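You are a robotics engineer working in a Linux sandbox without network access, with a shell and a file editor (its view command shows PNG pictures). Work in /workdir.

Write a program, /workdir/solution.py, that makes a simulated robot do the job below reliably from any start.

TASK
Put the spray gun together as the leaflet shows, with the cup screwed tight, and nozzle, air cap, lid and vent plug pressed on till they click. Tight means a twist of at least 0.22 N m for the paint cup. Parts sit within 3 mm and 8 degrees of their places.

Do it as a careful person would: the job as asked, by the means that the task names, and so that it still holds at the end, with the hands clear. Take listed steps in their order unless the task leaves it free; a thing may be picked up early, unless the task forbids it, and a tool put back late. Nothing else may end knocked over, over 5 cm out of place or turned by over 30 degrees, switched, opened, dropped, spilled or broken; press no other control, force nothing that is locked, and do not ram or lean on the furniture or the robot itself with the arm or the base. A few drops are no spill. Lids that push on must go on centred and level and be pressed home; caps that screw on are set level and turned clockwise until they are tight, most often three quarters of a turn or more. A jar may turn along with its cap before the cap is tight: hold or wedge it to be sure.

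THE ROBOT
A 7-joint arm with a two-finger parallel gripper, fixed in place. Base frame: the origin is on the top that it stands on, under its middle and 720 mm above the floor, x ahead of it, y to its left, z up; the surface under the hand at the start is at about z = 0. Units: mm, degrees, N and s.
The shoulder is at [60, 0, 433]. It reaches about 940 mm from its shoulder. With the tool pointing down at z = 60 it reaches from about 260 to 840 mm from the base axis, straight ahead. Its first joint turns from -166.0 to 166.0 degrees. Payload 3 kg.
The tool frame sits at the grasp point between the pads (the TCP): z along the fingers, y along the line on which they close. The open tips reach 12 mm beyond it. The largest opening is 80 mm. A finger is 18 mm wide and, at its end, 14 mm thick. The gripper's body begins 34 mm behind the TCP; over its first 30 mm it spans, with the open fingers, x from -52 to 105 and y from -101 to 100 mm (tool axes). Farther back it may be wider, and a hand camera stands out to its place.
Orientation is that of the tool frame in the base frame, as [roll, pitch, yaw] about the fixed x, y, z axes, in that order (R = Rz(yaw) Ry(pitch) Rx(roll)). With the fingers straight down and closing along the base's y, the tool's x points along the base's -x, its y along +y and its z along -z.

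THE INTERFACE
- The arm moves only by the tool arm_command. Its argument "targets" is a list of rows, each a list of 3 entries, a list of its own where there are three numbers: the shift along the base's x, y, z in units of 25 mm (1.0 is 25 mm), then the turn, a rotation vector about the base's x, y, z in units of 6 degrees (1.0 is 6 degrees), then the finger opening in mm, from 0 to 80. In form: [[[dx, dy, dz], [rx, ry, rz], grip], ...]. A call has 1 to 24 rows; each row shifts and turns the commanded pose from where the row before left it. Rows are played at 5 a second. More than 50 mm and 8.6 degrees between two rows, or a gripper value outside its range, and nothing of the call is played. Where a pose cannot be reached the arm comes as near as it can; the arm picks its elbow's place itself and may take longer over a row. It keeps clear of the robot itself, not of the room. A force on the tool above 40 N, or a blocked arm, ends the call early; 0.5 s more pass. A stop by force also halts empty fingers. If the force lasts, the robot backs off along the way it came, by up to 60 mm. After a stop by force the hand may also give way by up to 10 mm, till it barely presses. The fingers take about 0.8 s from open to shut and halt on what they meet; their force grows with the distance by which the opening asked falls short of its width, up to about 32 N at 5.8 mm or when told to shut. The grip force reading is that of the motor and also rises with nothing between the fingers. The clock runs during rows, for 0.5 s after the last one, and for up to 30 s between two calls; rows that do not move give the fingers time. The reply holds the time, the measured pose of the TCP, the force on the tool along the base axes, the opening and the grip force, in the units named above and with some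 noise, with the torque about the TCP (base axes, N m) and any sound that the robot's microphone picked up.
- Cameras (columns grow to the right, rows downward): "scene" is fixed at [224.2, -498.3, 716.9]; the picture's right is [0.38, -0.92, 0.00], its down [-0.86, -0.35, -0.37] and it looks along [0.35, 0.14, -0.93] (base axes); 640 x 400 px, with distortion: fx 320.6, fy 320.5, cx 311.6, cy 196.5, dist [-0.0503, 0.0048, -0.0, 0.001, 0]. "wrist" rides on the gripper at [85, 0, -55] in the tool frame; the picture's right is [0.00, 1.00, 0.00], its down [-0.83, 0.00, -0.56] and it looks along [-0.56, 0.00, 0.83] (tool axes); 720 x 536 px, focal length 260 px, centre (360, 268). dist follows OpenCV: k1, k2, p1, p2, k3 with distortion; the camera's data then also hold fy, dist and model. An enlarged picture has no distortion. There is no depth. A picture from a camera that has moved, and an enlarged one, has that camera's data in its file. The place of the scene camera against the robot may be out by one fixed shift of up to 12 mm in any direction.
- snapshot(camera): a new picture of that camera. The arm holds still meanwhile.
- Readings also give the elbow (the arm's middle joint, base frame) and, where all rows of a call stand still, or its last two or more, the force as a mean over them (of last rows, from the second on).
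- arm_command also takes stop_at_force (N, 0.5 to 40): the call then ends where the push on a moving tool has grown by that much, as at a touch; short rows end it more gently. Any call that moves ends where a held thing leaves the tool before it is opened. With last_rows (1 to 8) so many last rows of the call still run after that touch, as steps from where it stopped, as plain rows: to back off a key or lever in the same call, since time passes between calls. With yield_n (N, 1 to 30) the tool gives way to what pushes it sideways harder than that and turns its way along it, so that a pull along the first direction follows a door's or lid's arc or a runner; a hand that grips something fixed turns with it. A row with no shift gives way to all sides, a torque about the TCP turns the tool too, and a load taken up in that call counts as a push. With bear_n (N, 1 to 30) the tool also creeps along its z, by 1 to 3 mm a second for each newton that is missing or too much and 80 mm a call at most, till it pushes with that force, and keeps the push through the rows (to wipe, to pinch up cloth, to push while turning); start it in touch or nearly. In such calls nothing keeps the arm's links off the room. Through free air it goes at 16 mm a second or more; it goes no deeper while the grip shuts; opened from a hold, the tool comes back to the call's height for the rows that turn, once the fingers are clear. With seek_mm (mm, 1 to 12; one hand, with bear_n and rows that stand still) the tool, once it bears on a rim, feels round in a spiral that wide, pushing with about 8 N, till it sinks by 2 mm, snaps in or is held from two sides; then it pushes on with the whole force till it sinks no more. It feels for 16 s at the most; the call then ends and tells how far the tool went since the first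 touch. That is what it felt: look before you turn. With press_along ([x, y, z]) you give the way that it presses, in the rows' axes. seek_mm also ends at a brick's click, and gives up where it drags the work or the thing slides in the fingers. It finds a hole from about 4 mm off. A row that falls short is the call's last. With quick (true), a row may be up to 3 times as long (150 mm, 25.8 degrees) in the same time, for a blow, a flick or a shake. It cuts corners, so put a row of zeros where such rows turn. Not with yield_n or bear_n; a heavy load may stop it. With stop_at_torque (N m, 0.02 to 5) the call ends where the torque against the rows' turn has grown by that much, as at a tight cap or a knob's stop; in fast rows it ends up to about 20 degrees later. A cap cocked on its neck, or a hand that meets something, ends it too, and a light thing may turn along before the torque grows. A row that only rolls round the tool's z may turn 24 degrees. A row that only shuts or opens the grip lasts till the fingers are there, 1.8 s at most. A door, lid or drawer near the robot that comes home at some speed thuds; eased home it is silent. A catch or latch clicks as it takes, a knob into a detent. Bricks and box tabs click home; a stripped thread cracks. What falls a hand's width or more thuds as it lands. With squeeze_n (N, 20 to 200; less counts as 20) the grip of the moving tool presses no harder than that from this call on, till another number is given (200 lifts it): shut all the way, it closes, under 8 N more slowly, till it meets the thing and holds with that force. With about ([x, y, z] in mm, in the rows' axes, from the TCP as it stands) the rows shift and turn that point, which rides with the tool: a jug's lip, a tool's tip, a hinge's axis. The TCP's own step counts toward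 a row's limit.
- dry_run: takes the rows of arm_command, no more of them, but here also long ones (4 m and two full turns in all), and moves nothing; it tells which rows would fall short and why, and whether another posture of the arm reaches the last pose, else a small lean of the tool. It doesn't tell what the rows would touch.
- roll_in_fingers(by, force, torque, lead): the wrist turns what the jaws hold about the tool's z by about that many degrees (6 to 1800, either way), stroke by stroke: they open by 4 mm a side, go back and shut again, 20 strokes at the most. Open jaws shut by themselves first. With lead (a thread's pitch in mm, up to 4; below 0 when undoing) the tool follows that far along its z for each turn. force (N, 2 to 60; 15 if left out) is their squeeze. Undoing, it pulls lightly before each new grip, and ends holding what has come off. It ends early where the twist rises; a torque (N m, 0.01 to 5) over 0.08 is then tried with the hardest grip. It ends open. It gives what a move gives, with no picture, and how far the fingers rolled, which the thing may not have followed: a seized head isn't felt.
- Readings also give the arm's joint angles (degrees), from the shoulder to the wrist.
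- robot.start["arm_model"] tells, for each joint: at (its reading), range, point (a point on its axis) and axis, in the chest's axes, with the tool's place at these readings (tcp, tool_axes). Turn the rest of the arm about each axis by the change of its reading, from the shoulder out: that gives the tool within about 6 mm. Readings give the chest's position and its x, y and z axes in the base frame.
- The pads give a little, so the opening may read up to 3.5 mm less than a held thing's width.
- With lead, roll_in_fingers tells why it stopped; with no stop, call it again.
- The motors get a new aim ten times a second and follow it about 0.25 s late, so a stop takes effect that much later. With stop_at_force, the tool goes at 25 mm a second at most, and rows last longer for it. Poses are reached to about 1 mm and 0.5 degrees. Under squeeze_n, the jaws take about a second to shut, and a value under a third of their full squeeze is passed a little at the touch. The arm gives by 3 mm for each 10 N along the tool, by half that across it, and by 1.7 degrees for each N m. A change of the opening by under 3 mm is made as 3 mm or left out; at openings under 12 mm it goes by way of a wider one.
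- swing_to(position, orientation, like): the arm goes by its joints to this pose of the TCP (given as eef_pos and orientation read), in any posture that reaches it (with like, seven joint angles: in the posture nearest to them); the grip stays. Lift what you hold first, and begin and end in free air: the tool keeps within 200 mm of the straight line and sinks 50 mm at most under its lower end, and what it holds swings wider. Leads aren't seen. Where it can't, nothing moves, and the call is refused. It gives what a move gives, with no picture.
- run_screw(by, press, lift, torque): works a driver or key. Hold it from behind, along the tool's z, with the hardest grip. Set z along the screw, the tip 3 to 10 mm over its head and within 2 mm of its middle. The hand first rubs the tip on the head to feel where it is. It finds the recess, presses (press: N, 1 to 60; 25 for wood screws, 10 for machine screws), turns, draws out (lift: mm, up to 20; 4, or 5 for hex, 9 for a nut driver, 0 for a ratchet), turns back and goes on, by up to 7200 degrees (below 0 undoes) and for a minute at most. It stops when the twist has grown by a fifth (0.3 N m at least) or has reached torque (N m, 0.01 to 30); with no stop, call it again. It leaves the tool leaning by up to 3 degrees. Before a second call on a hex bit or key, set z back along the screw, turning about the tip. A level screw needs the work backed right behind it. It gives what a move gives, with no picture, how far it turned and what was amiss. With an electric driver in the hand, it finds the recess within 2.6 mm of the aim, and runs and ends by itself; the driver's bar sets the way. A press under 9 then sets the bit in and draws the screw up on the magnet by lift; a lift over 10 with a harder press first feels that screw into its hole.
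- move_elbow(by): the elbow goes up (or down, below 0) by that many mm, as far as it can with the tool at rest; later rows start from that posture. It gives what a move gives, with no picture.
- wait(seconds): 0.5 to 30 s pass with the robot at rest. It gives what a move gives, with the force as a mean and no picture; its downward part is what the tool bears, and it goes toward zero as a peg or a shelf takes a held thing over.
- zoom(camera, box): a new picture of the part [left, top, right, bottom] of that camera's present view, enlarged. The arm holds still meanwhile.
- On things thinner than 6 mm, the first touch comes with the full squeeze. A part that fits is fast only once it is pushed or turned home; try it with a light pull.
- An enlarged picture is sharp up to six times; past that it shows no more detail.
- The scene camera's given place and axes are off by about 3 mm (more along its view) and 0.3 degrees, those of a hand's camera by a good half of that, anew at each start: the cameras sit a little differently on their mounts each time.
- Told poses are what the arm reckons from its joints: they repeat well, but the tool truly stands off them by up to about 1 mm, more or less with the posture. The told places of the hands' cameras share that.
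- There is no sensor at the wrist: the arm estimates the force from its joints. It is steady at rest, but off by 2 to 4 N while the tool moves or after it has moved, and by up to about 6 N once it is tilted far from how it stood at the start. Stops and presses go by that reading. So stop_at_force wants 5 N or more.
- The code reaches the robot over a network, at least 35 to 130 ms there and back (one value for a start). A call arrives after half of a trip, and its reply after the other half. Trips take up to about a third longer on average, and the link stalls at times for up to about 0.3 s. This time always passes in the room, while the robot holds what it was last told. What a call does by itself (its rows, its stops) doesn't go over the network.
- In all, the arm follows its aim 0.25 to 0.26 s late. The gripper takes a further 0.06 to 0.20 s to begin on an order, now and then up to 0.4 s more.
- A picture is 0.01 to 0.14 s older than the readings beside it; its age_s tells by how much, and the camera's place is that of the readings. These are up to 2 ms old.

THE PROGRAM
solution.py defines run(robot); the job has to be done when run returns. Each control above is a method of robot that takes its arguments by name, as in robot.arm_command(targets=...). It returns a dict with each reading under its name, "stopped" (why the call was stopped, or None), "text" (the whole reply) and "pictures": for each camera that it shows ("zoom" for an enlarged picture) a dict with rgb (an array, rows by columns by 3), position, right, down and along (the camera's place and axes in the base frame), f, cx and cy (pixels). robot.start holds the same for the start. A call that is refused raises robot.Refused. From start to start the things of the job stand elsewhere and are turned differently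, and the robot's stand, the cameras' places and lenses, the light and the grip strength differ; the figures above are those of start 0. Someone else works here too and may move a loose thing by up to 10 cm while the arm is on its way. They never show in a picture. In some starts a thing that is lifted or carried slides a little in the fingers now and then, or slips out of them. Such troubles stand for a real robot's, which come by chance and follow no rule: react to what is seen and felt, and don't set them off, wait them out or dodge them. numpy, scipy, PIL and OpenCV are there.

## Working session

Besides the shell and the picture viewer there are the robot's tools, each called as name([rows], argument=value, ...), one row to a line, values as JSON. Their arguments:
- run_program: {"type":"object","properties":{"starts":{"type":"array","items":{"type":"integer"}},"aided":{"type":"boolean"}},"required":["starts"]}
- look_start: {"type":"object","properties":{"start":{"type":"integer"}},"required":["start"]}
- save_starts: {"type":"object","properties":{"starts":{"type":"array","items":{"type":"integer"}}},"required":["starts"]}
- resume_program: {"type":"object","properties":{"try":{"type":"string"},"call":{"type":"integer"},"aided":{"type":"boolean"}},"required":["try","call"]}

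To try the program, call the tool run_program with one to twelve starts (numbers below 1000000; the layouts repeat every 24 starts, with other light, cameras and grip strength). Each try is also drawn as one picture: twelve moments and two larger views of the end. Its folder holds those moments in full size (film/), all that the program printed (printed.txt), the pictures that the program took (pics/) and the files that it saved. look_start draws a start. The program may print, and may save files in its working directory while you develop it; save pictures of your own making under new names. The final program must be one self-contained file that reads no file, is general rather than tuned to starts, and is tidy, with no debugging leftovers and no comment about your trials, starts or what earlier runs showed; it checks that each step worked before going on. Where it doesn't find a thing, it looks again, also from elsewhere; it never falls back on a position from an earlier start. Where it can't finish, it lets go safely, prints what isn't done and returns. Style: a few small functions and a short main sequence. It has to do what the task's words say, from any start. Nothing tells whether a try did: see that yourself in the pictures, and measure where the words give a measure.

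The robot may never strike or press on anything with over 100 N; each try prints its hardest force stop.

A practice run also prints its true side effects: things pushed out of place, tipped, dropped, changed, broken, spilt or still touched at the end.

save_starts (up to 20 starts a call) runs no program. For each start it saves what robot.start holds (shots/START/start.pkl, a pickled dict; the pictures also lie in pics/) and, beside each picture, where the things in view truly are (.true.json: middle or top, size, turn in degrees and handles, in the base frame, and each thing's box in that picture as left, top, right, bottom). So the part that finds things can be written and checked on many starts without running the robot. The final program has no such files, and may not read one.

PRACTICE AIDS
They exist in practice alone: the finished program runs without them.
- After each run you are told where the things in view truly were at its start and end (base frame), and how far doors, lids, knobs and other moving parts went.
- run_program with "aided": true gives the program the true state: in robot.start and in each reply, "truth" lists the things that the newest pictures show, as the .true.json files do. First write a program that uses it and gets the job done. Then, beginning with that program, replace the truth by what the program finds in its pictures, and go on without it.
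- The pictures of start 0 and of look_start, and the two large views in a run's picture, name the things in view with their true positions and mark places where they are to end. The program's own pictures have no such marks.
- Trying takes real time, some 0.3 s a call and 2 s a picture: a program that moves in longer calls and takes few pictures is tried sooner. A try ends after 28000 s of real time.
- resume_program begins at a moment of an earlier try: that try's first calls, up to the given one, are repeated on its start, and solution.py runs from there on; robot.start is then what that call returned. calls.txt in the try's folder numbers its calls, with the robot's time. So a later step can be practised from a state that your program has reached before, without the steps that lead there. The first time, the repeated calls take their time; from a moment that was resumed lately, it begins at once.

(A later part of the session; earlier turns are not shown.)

run_program(starts=[226,227,228,229,230,231,232,233,234,235,236,237])

```text
start 226: the program ran to its end; ended at 757 s after 667 calls; force stops 0; side effects: none; picture: runs/056_start226/film.png
truly, at the start (base frame, mm): paint strainer middle [444.0, -173.0, 19.0], turned -111.0 degrees; cup seal middle [759.0, -253.0, 21.0], turned -158.0 degrees; cup sieve middle [127.0, -485.0, 16.0], turned 135.0 degrees; fluid nozzle middle [237.0, -277.0, 28.0], turned -90.0 degrees; air cap middle [161.0, -278.0, 35.0], turned 0.0 degrees; paint cup middle [592.0, -180.0, 24.0], turned 111.0 degrees; cup lid middle [85.0, -349.0, 18.0], turned -15.0 degrees; vent plug middle [529.0, -372.0, 8.0], turned 29.0 degrees; spray gun leaflet middle [491.0, -528.0, 133.0], turned 175.0 degrees
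truly, at the end (base frame, mm): air cap middle [395.0, -298.0, 125.0], turned 90.0 degrees; paint cup middle [450.0, -298.0, 192.0], turned -156.0 degrees; cup lid middle [450.0, -298.0, 243.0], turned -20.0 degrees; vent plug middle [450.0, -298.0, 263.0], turned 102.0 degrees; spray gun leaflet middle [491.0, -528.0, 133.0], turned 175.0 degrees
The nozzle is on.
The air cap is on.
The strainer is on.
The seal is on.
The cup is on.
The sieve is on.
The lid is on.
The vent plug is on.

start 227: the program ran to its end; ended at 785 s after 660 calls; force stops 1, the hardest at 42 N; side effects: none; picture: runs/056_start227/film.png
truly, at the start (base frame, mm): paint strainer middle [213.0, 352.0, 19.0], turned 55.0 degrees; cup seal middle [92.0, 230.0, 21.0], turned 20.0 degrees; cup sieve middle [806.0, 177.0, 16.0], turned -65.0 degrees; fluid nozzle middle [613.0, 227.0, 28.0], turned 90.0 degrees; air cap middle [690.0, 228.0, 35.0], turned 180.0 degrees; paint cup middle [370.0, 374.0, 24.0], turned 171.0 degrees; cup lid middle [630.0, 328.0, 18.0], turned 62.0 degrees; vent plug middle [277.0, 248.0, 13.0], turned 162.0 degrees
truly, at the end (base frame, mm): air cap middle [456.0, 248.0, 125.0], turned 91.0 degrees; paint cup middle [400.0, 248.0, 192.0], turned -73.0 degrees; cup lid middle [400.0, 248.0, 243.0], turned 67.0 degrees; vent plug middle [400.0, 248.0, 263.0], turned -155.0 degrees
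The nozzle is on.
The air cap is on.
The strainer is on.
The seal is on.
The cup is on.
The sieve is on.
The lid is on.
The vent plug is on.

start 228: the program ran to its end; ended at 790 s after 657 calls; force stops 0; side effects: none; picture: runs/056_start228/film.png
truly, at the start (base frame, mm): paint strainer middle [709.0, 519.0, 19.0], turned -112.0 degrees; cup seal middle [652.0, 375.0, 21.0], turned -125.0 degrees; cup sieve middle [273.0, 204.0, 16.0], turned 164.0 degrees; fluid nozzle middle [364.0, 42.0, 28.0], turned -45.0 degrees; air cap middle [310.0, -12.0, 35.0], turned 45.0 degrees; paint cup middle [591.0, 106.0, 24.0], turned 57.0 degrees; cup lid middle [337.0, 271.0, 18.0], turned 56.0 degrees; vent plug middle [767.0, 305.0, 8.0], turned 70.0 degrees
truly, at the end (base frame, mm): cup seal middle [530.0, 178.0, 149.0], turned -121.0 degrees; air cap middle [490.0, 139.0, 125.0], turned 135.0 degrees; paint cup middle [529.0, 178.0, 192.0], turned -41.0 degrees; cup lid middle [529.0, 178.0, 243.0], turned 7.0 degrees; vent plug middle [529.0, 178.0, 263.0], turned 105.0 degrees; spray gun leaflet middle [807.0, 73.0, 133.0], turned -136.0 degrees
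The nozzle is on.
The air cap is on.
The strainer is on.
The seal is on.
The cup is on.
The sieve is on.
The lid is on.
The vent plug is on.

start 229: the program ran to its end; ended at 823 s after 672 calls; force stops 0; side effects: none; picture: runs/056_start229/film.png
truly, at the start (base frame, mm): paint strainer middle [342.0, -109.0, 19.0], turned -67.0 degrees; cup seal middle [309.0, 87.0, 29.0], turned 45.0 degrees; cup sieve middle [490.0, 412.0, 16.0], turned 178.0 degrees; fluid nozzle middle [626.0, 453.0, 28.0], turned 135.0 degrees; air cap middle [680.0, 508.0, 35.0], turned -135.0 degrees; paint cup middle [488.0, 162.0, 24.0], turned -24.0 degrees; cup lid middle [742.0, 343.0, 18.0], turned 52.0 degrees; vent plug middle [352.0, 350.0, 8.0], turned 9.0 degrees
truly, at the end (base frame, mm): cup seal middle [461.0, 317.0, 149.0], turned 149.0 degrees; air cap middle [500.0, 356.0, 125.0], turned -45.0 degrees; paint cup middle [461.0, 317.0, 192.0], turned -43.0 degrees; cup lid middle [461.0, 317.0, 243.0], turned 53.0 degrees; vent plug middle [461.0, 317.0, 263.0], turned -41.0 degrees
The nozzle is on.
The air cap is on.
Trouble with the strainer: it is not in the fingers.
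The strainer is on.
The seal is on.
The cup is on.
The sieve is on.
The lid is on.
The vent plug is on.

start 230: the program ran to its end; ended at 919 s after 805 calls; force stops 0; side effects: none; picture: runs/056_start230/film.png
truly, at the start (base frame, mm): paint strainer middle [486.0, 323.0, 19.0], turned -111.0 degrees; cup seal middle [182.0, 74.0, 21.0], turned 47.0 degrees; cup sieve middle [438.0, 171.0, 16.0], turned 49.0 degrees; fluid nozzle middle [555.0, 453.0, 28.0], turned 135.0 degrees; air cap middle [609.0, 508.0, 35.0], turned -135.0 degrees; paint cup middle [212.0, 288.0, 24.0], turned 98.0 degrees; cup lid middle [433.0, 524.0, 18.0], turned -128.0 degrees; vent plug middle [368.0, 214.0, 8.0], turned -122.0 degrees; spray gun leaflet middle [131.0, 494.0, 133.0], turned 49.0 degrees
truly, at the end (base frame, mm): cup seal middle [390.0, 317.0, 149.0], turned 46.0 degrees; air cap middle [429.0, 356.0, 125.0], turned 136.0 degrees; paint cup middle [390.0, 317.0, 192.0], turned -26.0 degrees; cup lid middle [390.0, 317.0, 243.0], turned -127.0 degrees; vent plug middle [390.0, 317.0, 263.0], turned -169.0 degrees; spray gun leaflet middle [131.0, 494.0, 133.0], turned 49.0 degrees
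The nozzle is on.
The air cap is on.
The strainer is on.
The seal is on.
The cup is on.
The sieve is on.
The lid is on.
Trouble with the vent plug: it is not in the fingers.
The vent plug is on.

start 231: the program ran to its end; ended at 810 s after 706 calls; force stops 0; side effects: none; picture: runs/056_start231/film.png
truly, at the start (base frame, mm): paint strainer middle [387.0, 149.0, 24.0], turned -13.0 degrees; cup seal middle [191.0, 97.0, 21.0], turned -8.0 degrees; cup sieve middle [576.0, 13.0, 16.0], turned -10.0 degrees; fluid nozzle middle [713.0, 127.0, 28.0], turned 90.0 degrees; air cap middle [790.0, 128.0, 35.0], turned 180.0 degrees; paint cup middle [487.0, 274.0, 24.0], turned -178.0 degrees; cup lid middle [590.0, 265.0, 18.0], turned 15.0 degrees; vent plug middle [493.0, 65.0, 8.0], turned -74.0 degrees
truly, at the end (base frame, mm): cup seal middle [501.0, 148.0, 149.0], turned -7.0 degrees; air cap middle [556.0, 148.0, 125.0], turned -91.0 degrees; paint cup middle [500.0, 148.0, 192.0], turned -111.0 degrees; cup lid middle [500.0, 148.0, 243.0], turned 10.0 degrees; vent plug middle [500.0, 148.0, 263.0], turned -20.0 degrees; spray gun leaflet middle [426.0, 443.0, 133.0], turned -6.0 degrees
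The nozzle is on.
The air cap is on.
The strainer is on.
The seal is on.
The cup is on.
The sieve is on.
The lid is on.
The vent plug is on.

start 232: the program ran to its end; ended at 727 s after 588 calls; force stops 0; side effects: none; picture: runs/056_start232/film.png
truly, at the start (base frame, mm): paint strainer middle [643.0, 47.0, 19.0], turned -34.0 degrees; cup seal middle [716.0, 373.0, 29.0], turned -135.0 degrees; cup sieve middle [282.0, 70.0, 16.0], turned 136.0 degrees; fluid nozzle middle [399.0, 7.0, 28.0], turned -45.0 degrees; air cap middle [345.0, -48.0, 35.0], turned 45.0 degrees; paint cup middle [805.0, 260.0, 24.0], turned 96.0 degrees; cup lid middle [521.0, 54.0, 18.0], turned -17.0 degrees; vent plug middle [539.0, 219.0, 8.0], turned 0.0 degrees
truly, at the end (base frame, mm): cup seal middle [565.0, 143.0, 149.0], turned -139.0 degrees; air cap middle [525.0, 104.0, 125.0], turned -45.0 degrees; paint cup middle [564.0, 143.0, 192.0], turned -110.0 degrees; cup lid middle [564.0, 143.0, 243.0], turned -21.0 degrees; vent plug middle [564.0, 143.0, 263.0], turned 73.0 degrees
The nozzle is on.
The air cap is on.
The strainer is on.
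The seal is on.
The cup is on.
The sieve is on.
The lid is on.
The vent plug is on.

start 233: the program ran to its end; ended at 947 s after 619 calls; force stops 0; side effects: gun air cap on the floor; picture: runs/056_start233/film.png
truly, at the start (base frame, mm): paint strainer middle [210.0, -390.0, 24.0], turned -62.0 degrees; cup seal middle [-3.0, -273.0, 21.0], turned -26.0 degrees; cup sieve middle [288.0, -575.0, 16.0], turned 165.0 degrees; fluid nozzle middle [382.0, -626.0, 28.0], turned 45.0 degrees; air cap middle [437.0, -680.0, 35.0], turned 135.0 degrees; paint cup middle [27.0, -472.0, 24.0], turned -55.0 degrees; cup lid middle [380.0, -493.0, 18.0], turned -31.0 degrees; vent plug middle [78.0, -179.0, 8.0], turned 159.0 degrees; spray gun leaflet middle [508.0, -377.0, 133.0], turned -51.0 degrees
truly, at the end (base frame, mm): paint strainer middle [210.0, -390.0, 24.0], turned -62.0 degrees; cup seal middle [-3.0, -273.0, 21.0], turned -26.0 degrees; cup sieve middle [288.0, -575.0, 16.0], turned 165.0 degrees; fluid nozzle middle [282.0, -497.0, 125.0], turned 27.0 degrees; paint cup middle [27.0, -472.0, 24.0], turned -55.0 degrees; cup lid middle [380.0, -493.0, 18.0], turned -31.0 degrees; vent plug middle [78.0, -179.0, 8.0], turned 159.0 degrees
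The nozzle is on.
Trouble with the air cap: it is not in the fingers.
Trouble with the air cap: it was not found.
Trouble with the air cap: it was not found.
Trouble with the air cap: it was not found.
Trouble with the air cap: it was not found.
Trouble with the air cap: it was not found.
Trouble with the air cap: it was not found.
Trouble with the air cap: it was not found.
Trouble with the air cap: it was not found.
Stopped, as the air cap would not go on. Not done: air cap, strainer, seal, cup, sieve, lid, vent plug.

start 234: the program ran to its end; ended at 780 s after 659 calls; force stops 0; side effects: none; picture: runs/056_start234/film.png
truly, at the start (base frame, mm): paint strainer middle [600.0, 216.0, 19.0], turned -156.0 degrees; cup seal middle [752.0, 474.0, 21.0], turned -126.0 degrees; cup sieve middle [416.0, -54.0, 16.0], turned -115.0 degrees; fluid nozzle middle [364.0, 113.0, 28.0], turned -45.0 degrees; air cap middle [310.0, 58.0, 35.0], turned 45.0 degrees; paint cup middle [467.0, 270.0, 24.0], turned -138.0 degrees; cup lid middle [345.0, 292.0, 18.0], turned -46.0 degrees; vent plug middle [693.0, 297.0, 8.0], turned -59.0 degrees; spray gun leaflet middle [760.0, 114.0, 133.0], turned -127.0 degrees
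truly, at the end (base frame, mm): cup seal middle [530.0, 249.0, 149.0], turned -169.0 degrees; air cap middle [490.0, 210.0, 125.0], turned 135.0 degrees; paint cup middle [529.0, 249.0, 192.0], turned 10.0 degrees; cup lid middle [529.0, 249.0, 243.0], turned -50.0 degrees; vent plug middle [529.0, 249.0, 263.0], turned -95.0 degrees; spray gun leaflet middle [760.0, 114.0, 133.0], turned -127.0 degrees
The nozzle is on.
The air cap is on.
The strainer is on.
The seal is on.
The cup is on.
The sieve is on.
The lid is on.
The vent plug is on.

start 235: the program ran to its end; ended at 1028 s after 757 calls; force stops 0; side effects: none; picture: runs/056_start235/film.png
truly, at the start (base frame, mm): paint strainer middle [394.0, 242.0, 24.0], turned -92.0 degrees; cup seal middle [230.0, 193.0, 29.0], turned 0.0 degrees; cup sieve middle [722.0, 161.0, 16.0], turned 4.0 degrees; fluid nozzle middle [713.0, 227.0, 28.0], turned 90.0 degrees; air cap middle [790.0, 228.0, 35.0], turned 180.0 degrees; paint cup middle [371.0, 372.0, 24.0], turned 118.0 degrees; cup lid middle [619.0, 174.0, 18.0], turned 30.0 degrees; vent plug middle [159.0, 155.0, 8.0], turned -61.0 degrees
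truly, at the end (base frame, mm): air cap middle [556.0, 248.0, 125.0], turned 90.0 degrees; paint cup middle [500.0, 248.0, 192.0], turned -95.0 degrees; cup lid middle [500.0, 248.0, 243.0], turned 26.0 degrees; vent plug middle [500.0, 248.0, 263.0], turned -133.0 degrees
The nozzle is on.
The air cap is on.
The strainer is on.
The seal is on.
The cup is on.
The sieve is on.
The lid is on.
Trouble with the vent plug: it could not be taken the right way.
The vent plug is on.

start 236: the program ran to its end; ended at 808 s after 700 calls; force stops 0; side effects: none; picture: runs/056_start236/film.png
truly, at the start (base frame, mm): paint strainer middle [495.0, 234.0, 19.0], turned -9.0 degrees; cup seal middle [191.0, 105.0, 21.0], turned 32.0 degrees; cup sieve middle [886.0, 69.0, 16.0], turned -175.0 degrees; fluid nozzle middle [713.0, 127.0, 28.0], turned 90.0 degrees; air cap middle [790.0, 128.0, 35.0], turned -180.0 degrees; paint cup middle [374.0, 17.0, 24.0], turned -82.0 degrees; cup lid middle [514.0, 20.0, 18.0], turned 146.0 degrees; vent plug middle [321.0, 179.0, 8.0], turned -118.0 degrees; spray gun leaflet middle [536.0, 451.0, 133.0], turned 0.0 degrees
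truly, at the end (base frame, mm): cup seal middle [500.0, 148.0, 149.0], turned 39.0 degrees; air cap middle [555.0, 148.0, 125.0], turned -91.0 degrees; paint cup middle [500.0, 148.0, 192.0], turned -133.0 degrees; cup lid middle [500.0, 148.0, 243.0], turned 146.0 degrees; vent plug middle [500.0, 148.0, 263.0], turned -81.0 degrees
The nozzle is on.
The air cap is on.
The strainer is on.
The seal is on.
Trouble with the cup: it is no longer where it was.
The cup is on.
The sieve is on.
The lid is on.
The vent plug is on.

start 237: the program ran to its end; ended at 842 s after 714 calls; force stops 0; side effects: none; picture: runs/056_start237/film.png
truly, at the start (base frame, mm): paint strainer middle [456.0, 349.0, 19.0], turned 17.0 degrees; cup seal middle [35.0, 241.0, 21.0], turned -2.0 degrees; cup sieve middle [467.0, 111.0, 16.0], turned 45.0 degrees; fluid nozzle middle [563.0, 277.0, 28.0], turned 90.0 degrees; air cap middle [640.0, 278.0, 35.0], turned 180.0 degrees; paint cup middle [295.0, 204.0, 24.0], turned -6.0 degrees; cup lid middle [739.0, 373.0, 18.0], turned -23.0 degrees; vent plug middle [-14.0, 319.0, 8.0], turned -151.0 degrees; spray gun leaflet middle [343.0, 568.0, 133.0], turned -11.0 degrees
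truly, at the end (base frame, mm): cup seal middle [350.0, 298.0, 149.0], turned 14.0 degrees; air cap middle [406.0, 298.0, 125.0], turned 90.0 degrees; paint cup middle [350.0, 298.0, 192.0], turned -48.0 degrees; cup lid middle [350.0, 298.0, 243.0], turned -20.0 degrees; vent plug middle [350.0, 298.0, 263.0], turned 160.0 degrees; spray gun leaflet middle [343.0, 568.0, 133.0], turned -11.0 degrees
The nozzle is on.
The air cap is on.
The strainer is on.
The seal is on.
The cup is on.
The sieve is on.
The lid is on.
Trouble with the vent plug: it is not in the fingers.
The vent plug is on.
```

```bash
cd /workdir; cp solution.py tmp/solution_056.py; ls runs/056_start233 | head; grep -n -i -E "left the tool|thud|heard" runs/056_start233/calls.txt | cut -c1-200 | head; sed -n 1,3p runs/056_start233/calls.txt | cut -c1-200
```

```text
calls.txt
film
film.png
pics
printed.txt
solution.py
1 0.8 s arm_command
2 0.9 s zoom
3 3.5 s swing_to
```

View /workdir/runs/056_start233/film.png

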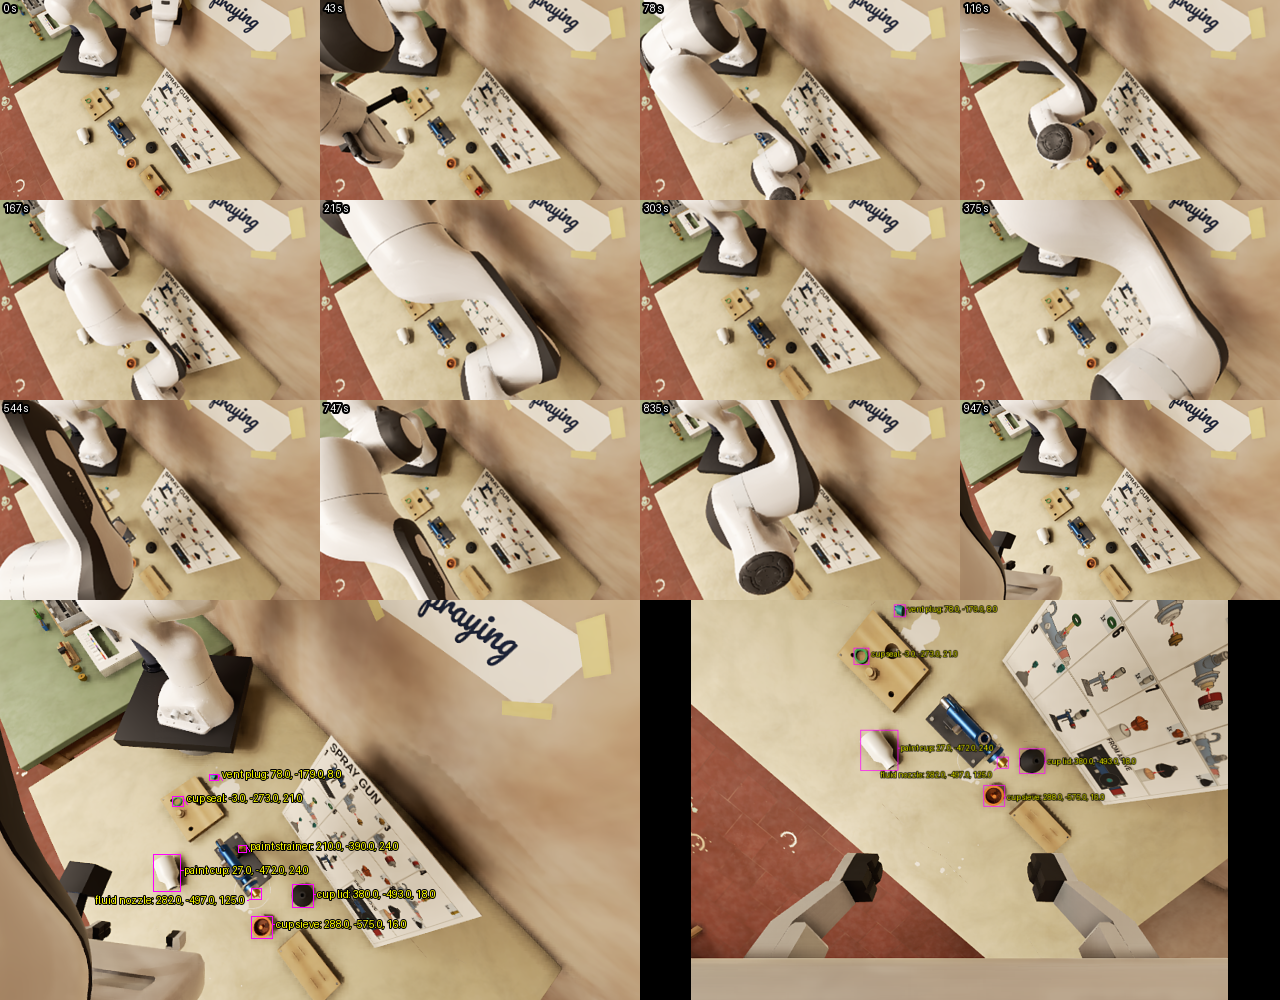

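```bash
cd /workdir; sed -n '125,185p' runs/056_start233/calls.txt | tr '\n' ';' | cut -c1-1800; echo; ls runs/056_start233/pics | grep png | sed -n '10,30p' | tr '\n' ' '; cat dev/sh.py
```

```text
125 150.6 s swing_to;126 151.4 s arm_command;127 151.5 s zoom;128 155.3 s arm_command;129 155.4 s dry_run;130 155.6 s dry_run;131 157.5 s arm_command;132 157.6 s dry_run;133 159.0 s arm_command;134 159.2 s dry_run;135 160.0 s arm_command;136 160.2 s dry_run;137 161.0 s arm_command;138 161.1 s dry_run;139 162.0 s arm_command;140 162.1 s dry_run;141 163.4 s arm_command;142 164.9 s arm_command;143 165.7 s arm_command;144 165.9 s dry_run;145 167.3 s arm_command;146 167.5 s dry_run;147 168.6 s arm_command;148 169.8 s arm_command;149 172.5 s swing_to;150 173.4 s arm_command;151 173.5 s zoom;152 178.8 s swing_to;153 179.6 s arm_command;154 179.8 s zoom;155 183.0 s swing_to;156 184.5 s swing_to;157 185.3 s arm_command;158 185.4 s zoom;159 188.2 s swing_to;160 190.7 s swing_to;161 191.5 s arm_command;162 191.7 s zoom;163 194.3 s swing_to;164 196.4 s swing_to;165 197.3 s arm_command;166 197.4 s zoom;167 199.8 s swing_to;168 203.5 s swing_to;169 204.4 s arm_command;170 204.5 s zoom;171 207.8 s swing_to;172 210.2 s swing_to;173 211.8 s arm_command;174 211.9 s zoom;175 214.9 s swing_to;176 215.8 s arm_command;177 215.9 s zoom;178 218.2 s swing_to;179 221.0 s swing_to;180 222.2 s swing_to;181 223.0 s arm_command;182 223.1 s zoom;183 226.8 s swing_to;184 229.3 s swing_to;185 230.1 s arm_command;

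036_zoom.png 041_zoom.png 045_zoom.png 049_zoom.png 076_zoom.png 084_zoom.png 086_zoom.png 106_zoom.png 113_zoom.png 143_zoom.png 147_zoom.png 173_zoom.png 177_zoom.png 181_zoom.png 186_zoom.png 190_zoom.png 195_zoom.png 199_zoom.png 203_zoom.png 208_zoom.png 213_zoom.png import sys,glob,cv2,numpy as np
d,pat,cols,w=sys.argv[1],sys.argv[2],int(sys.argv[3]),int(sys.argv[4])
fs=sorted(sum((glob.glob(f'/workdir/runs/{d}*/{p}') for p in pat.split(',')),[])); h=int(w*536/720); L=[]
for f in fs:
    if not f.endswith(('jpg','png')): continue
    c=cv2.resize(cv2.imread(f),(w,h),interpolation=cv2.INTER_AREA); t=f.split('/')[3].split('start')[1]+' '+f.split('/')[-1][:-4]
    cv2.putText(c,t,(3,13),0,0.45,(0,0,0),3); cv2.putText(c,t,(3,13),0,0.45,(0,255,255),1); L.append(c)
print(len(L))
while len(L)%cols: L.append(L[0]*0)
cv2.imwrite('/workdir/tmp/a.png',np.vstack([np.hstack(L[i:i+cols]) for i in range(0,len(L),cols)]))
```

View /workdir/runs/056_start235/film.png

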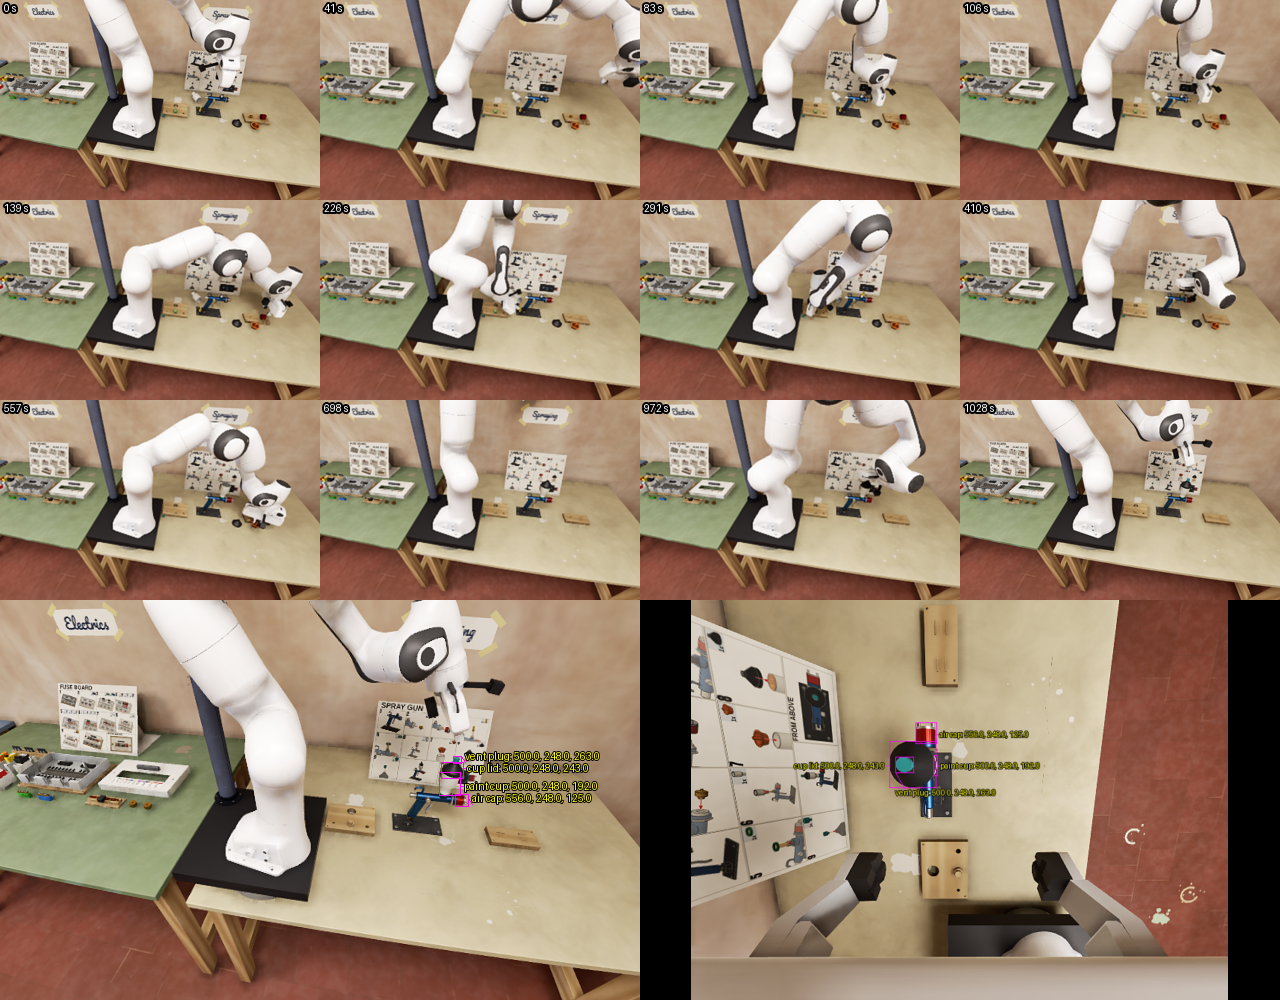

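```bash
cd /workdir; python3 dev/sh.py 056_start233 'pics/147_zoom.png,pics/173_zoom.png,pics/177_zoom.png,pics/181_zoom.png,pics/186_zoom.png,pics/190_zoom.png' 3 400
```

```text
6
```

View /workdir/tmp/a.png

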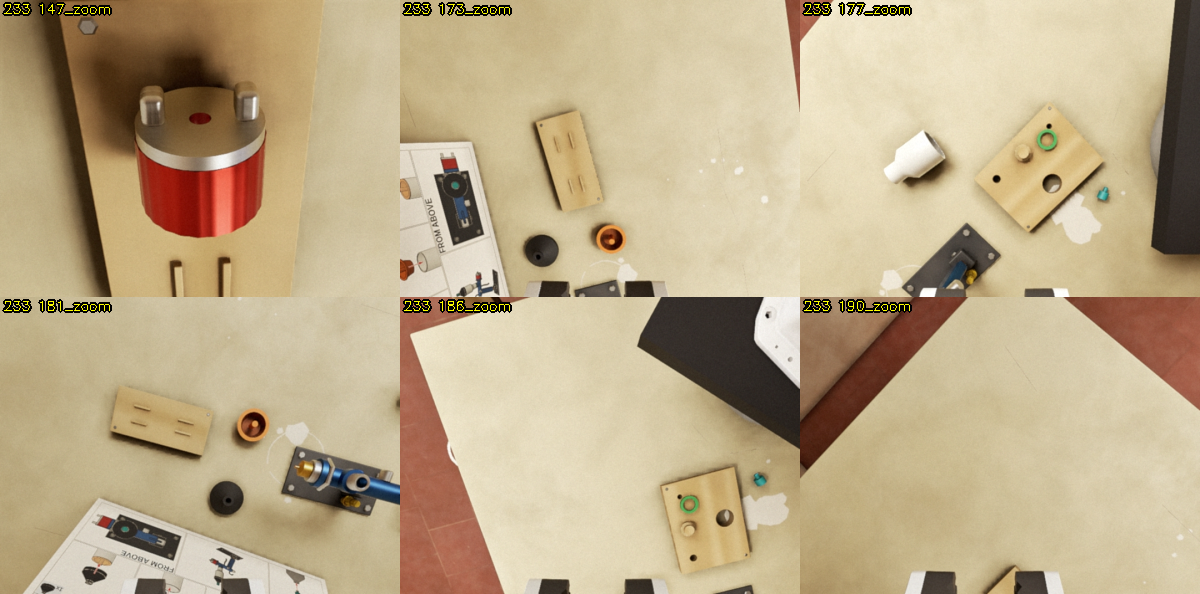

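```bash
cd /workdir; cmp solution.py runs/056_start237/solution.py && echo same; grep -n "#" solution.py | grep -v -- "-----" | cut -c1-140; for s in 229 230 237; do echo "== $s"; awk '{printf "%s", ($4=="arm_command"?"a":$4=="dry_run"?"d":$4=="zoom"?"Z":$4=="swing_to"?"S":$4=="snapshot"?"N":"R")}' runs/056_start$s/calls.txt | fold -w 180; echo; done
```

```text
same
115:# Balls (x, y, z, radius) that fill each link, in that link's frame.
632:# The gun's frame: origin on the table under the inlet, x along the barrel to the nose, z up.
644:# The edges of one dark finger pad that the hand camera sees, with y from the pad's face.
714:# A part's place in the gun's frame, and distances from there along its axis: where it is clear of all that is on
715:# the gun, where it meets its socket, how near it stays on by itself, and how near the grip can bring it.
718:# How the fingers press a part home: the height of the face they bear on, and their opening.
844:# The parts that could be knocked or drawn off again, each with the part that shuts it in, if any.
847:# The bare face of the air cap, which hides its colour from above, and the two square horns on it.
1073:# The shades of each thing. A shade obeys rules that weigh (redness, blueness, lightness, 1) against the table.
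1264:# The poses in which a part may be let go, the direction from which it comes, and from how far it is guided.
2052:# The tries at a socket: how far to aim aside, and how widely to feel round. Parts that click would tip while feeling.
== 229
aZSaZSaNSdaaZdaaZdaaZSaZSaZSaZSaZaddadadadadaaadadaaZddadaaZaZdadadadadaaZdaadaaaZSadadadadadadadadadadadaaaZSaZSaZaddadadadadadaaadadaaZddadaaZaZdadadadadaaZadaaaZSSSaZaddadadadad
adadaaadadaaZddaSaZSaZaSaZSSaZaddadadadadadadaaadadaaZddaadaaZaZdadadadadadadaaZadaaaZSSaZaddadadadadadadaaadadaaZddadaaZaZdadadadadadadaadaaZadaaaZSadadadadadadadadadadadaaSaZSSaZ
addadadadadadadaaadadaaZddadaaZaZdadadadadadadaaZadaaSSSSaZSdaaaRRadaSaZSSaZaddadadadadadadaaadadaaZddadaaZaZdadadadadadadaaZadaaSaZSaZaddadadadadadadaaadadaaZddadaaZaZdadadadadada
dadaaZadaaaZSSSSaZaddadadadaaadadaaZSSSdadaadaaSaZSaZaddadadadadadadaaadadaaZddadaaZaZdadadadadaaZadaaSaZSadadadadadadadadadadaaSaZS
== 230
aZSaZSaNSdaaZdaaZdaaZSaZSaZSaZSaZaddadadadadadadaaadadaaZddadaaZaZdadadadadaaZadaaaZSadadadadadadadadaaaZSaZaddadadadadadadaaadadaaZddadaaZaZdadadadadadadadaaZadaaaZSSaZaddadadadad
adadaaadadaaZddadaaZaZdadadadadadadaaaZadaaaZSSSaZaddadadadadadaaadadaaZddadaaZaZdadadadadadadaadaaZdadaaZaZdadadadadadadaadaaZadaaSaZSadadadadadadaaaZSSaZaddadadadadadadaaadadaaZS
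SSSdaaZaZdadadadadadadaaZadaaSSaZSdaaaRRadaSaZSSaZaddadadadadadadaaadadaaZddadaaZaZdadadadadadadaaZadaaaZSSaZaddadadadaaadadaaZddadaaZaZdadadadadadadadaaZadaaaZSadadadadadadadadada
dadaaSaZSSSaZaddadadadadadadaaadadaaZddadadaadaaSaZSaZaddadadadadadadaaadadaaZddaaSaZSaZSaZSaZSaZSSSaZaddadadadadadadaaadadaaZddadadaadaaSaZSSaZSSSaZaddadadadaaadadaaZddadadaadaaSS
aZSaZaddadadadadadadaaadadaaZddadaaZaZdadadadadadadadaaZadaaSSaZSadadadadadadadaaSaZS
== 237
aZSaZSaNSdaaZdaaZdaaZSaZSaZSaZSSSaZSSSaZaddadadadadadadaaadadaaZddadaaZaZdadadadadadadadaaZadaaaZSadadadadadadadadadaaaZSaZaddadadadadadadaaadadaaZddadaaZaZdadadadadadadadaaZadaaaZ
SSaZaddadadadadadadaaadadaaZddadaaZaZdadadadadadadaaZadaaaZSSaZaddadadadadadadaaadadaaZddadaaZaZdadadadadadadadaaZadaaSSaZSadadadadadadadadadadaaSaZSSSSaZaddadadadadadadaaadadaaZdd
aadadaadaaSaZSaZaddadadadadadadaaadadaaZddadaaZaZdadadadadadadaaZadaaSSaZSdaaaRRadaSaZSSaZaddadadadadadadaaadadaaZddadaaZaZdadadadadadadaaZadaaaZSaZaddadadadadadadaaadadaaZddadaaZa
ZdadadadadadaaZadaaaZSSaZaddadadadadadadaaadadaaZddaSaZaSaZaddadadadaaadadaaZddaadadaadaaSaZSSaZaddadadaaadadaaZSSSSdaaZaZdadadadadadadadaaZadaaSaZSadadadadadadadadadadaaSaZS
```

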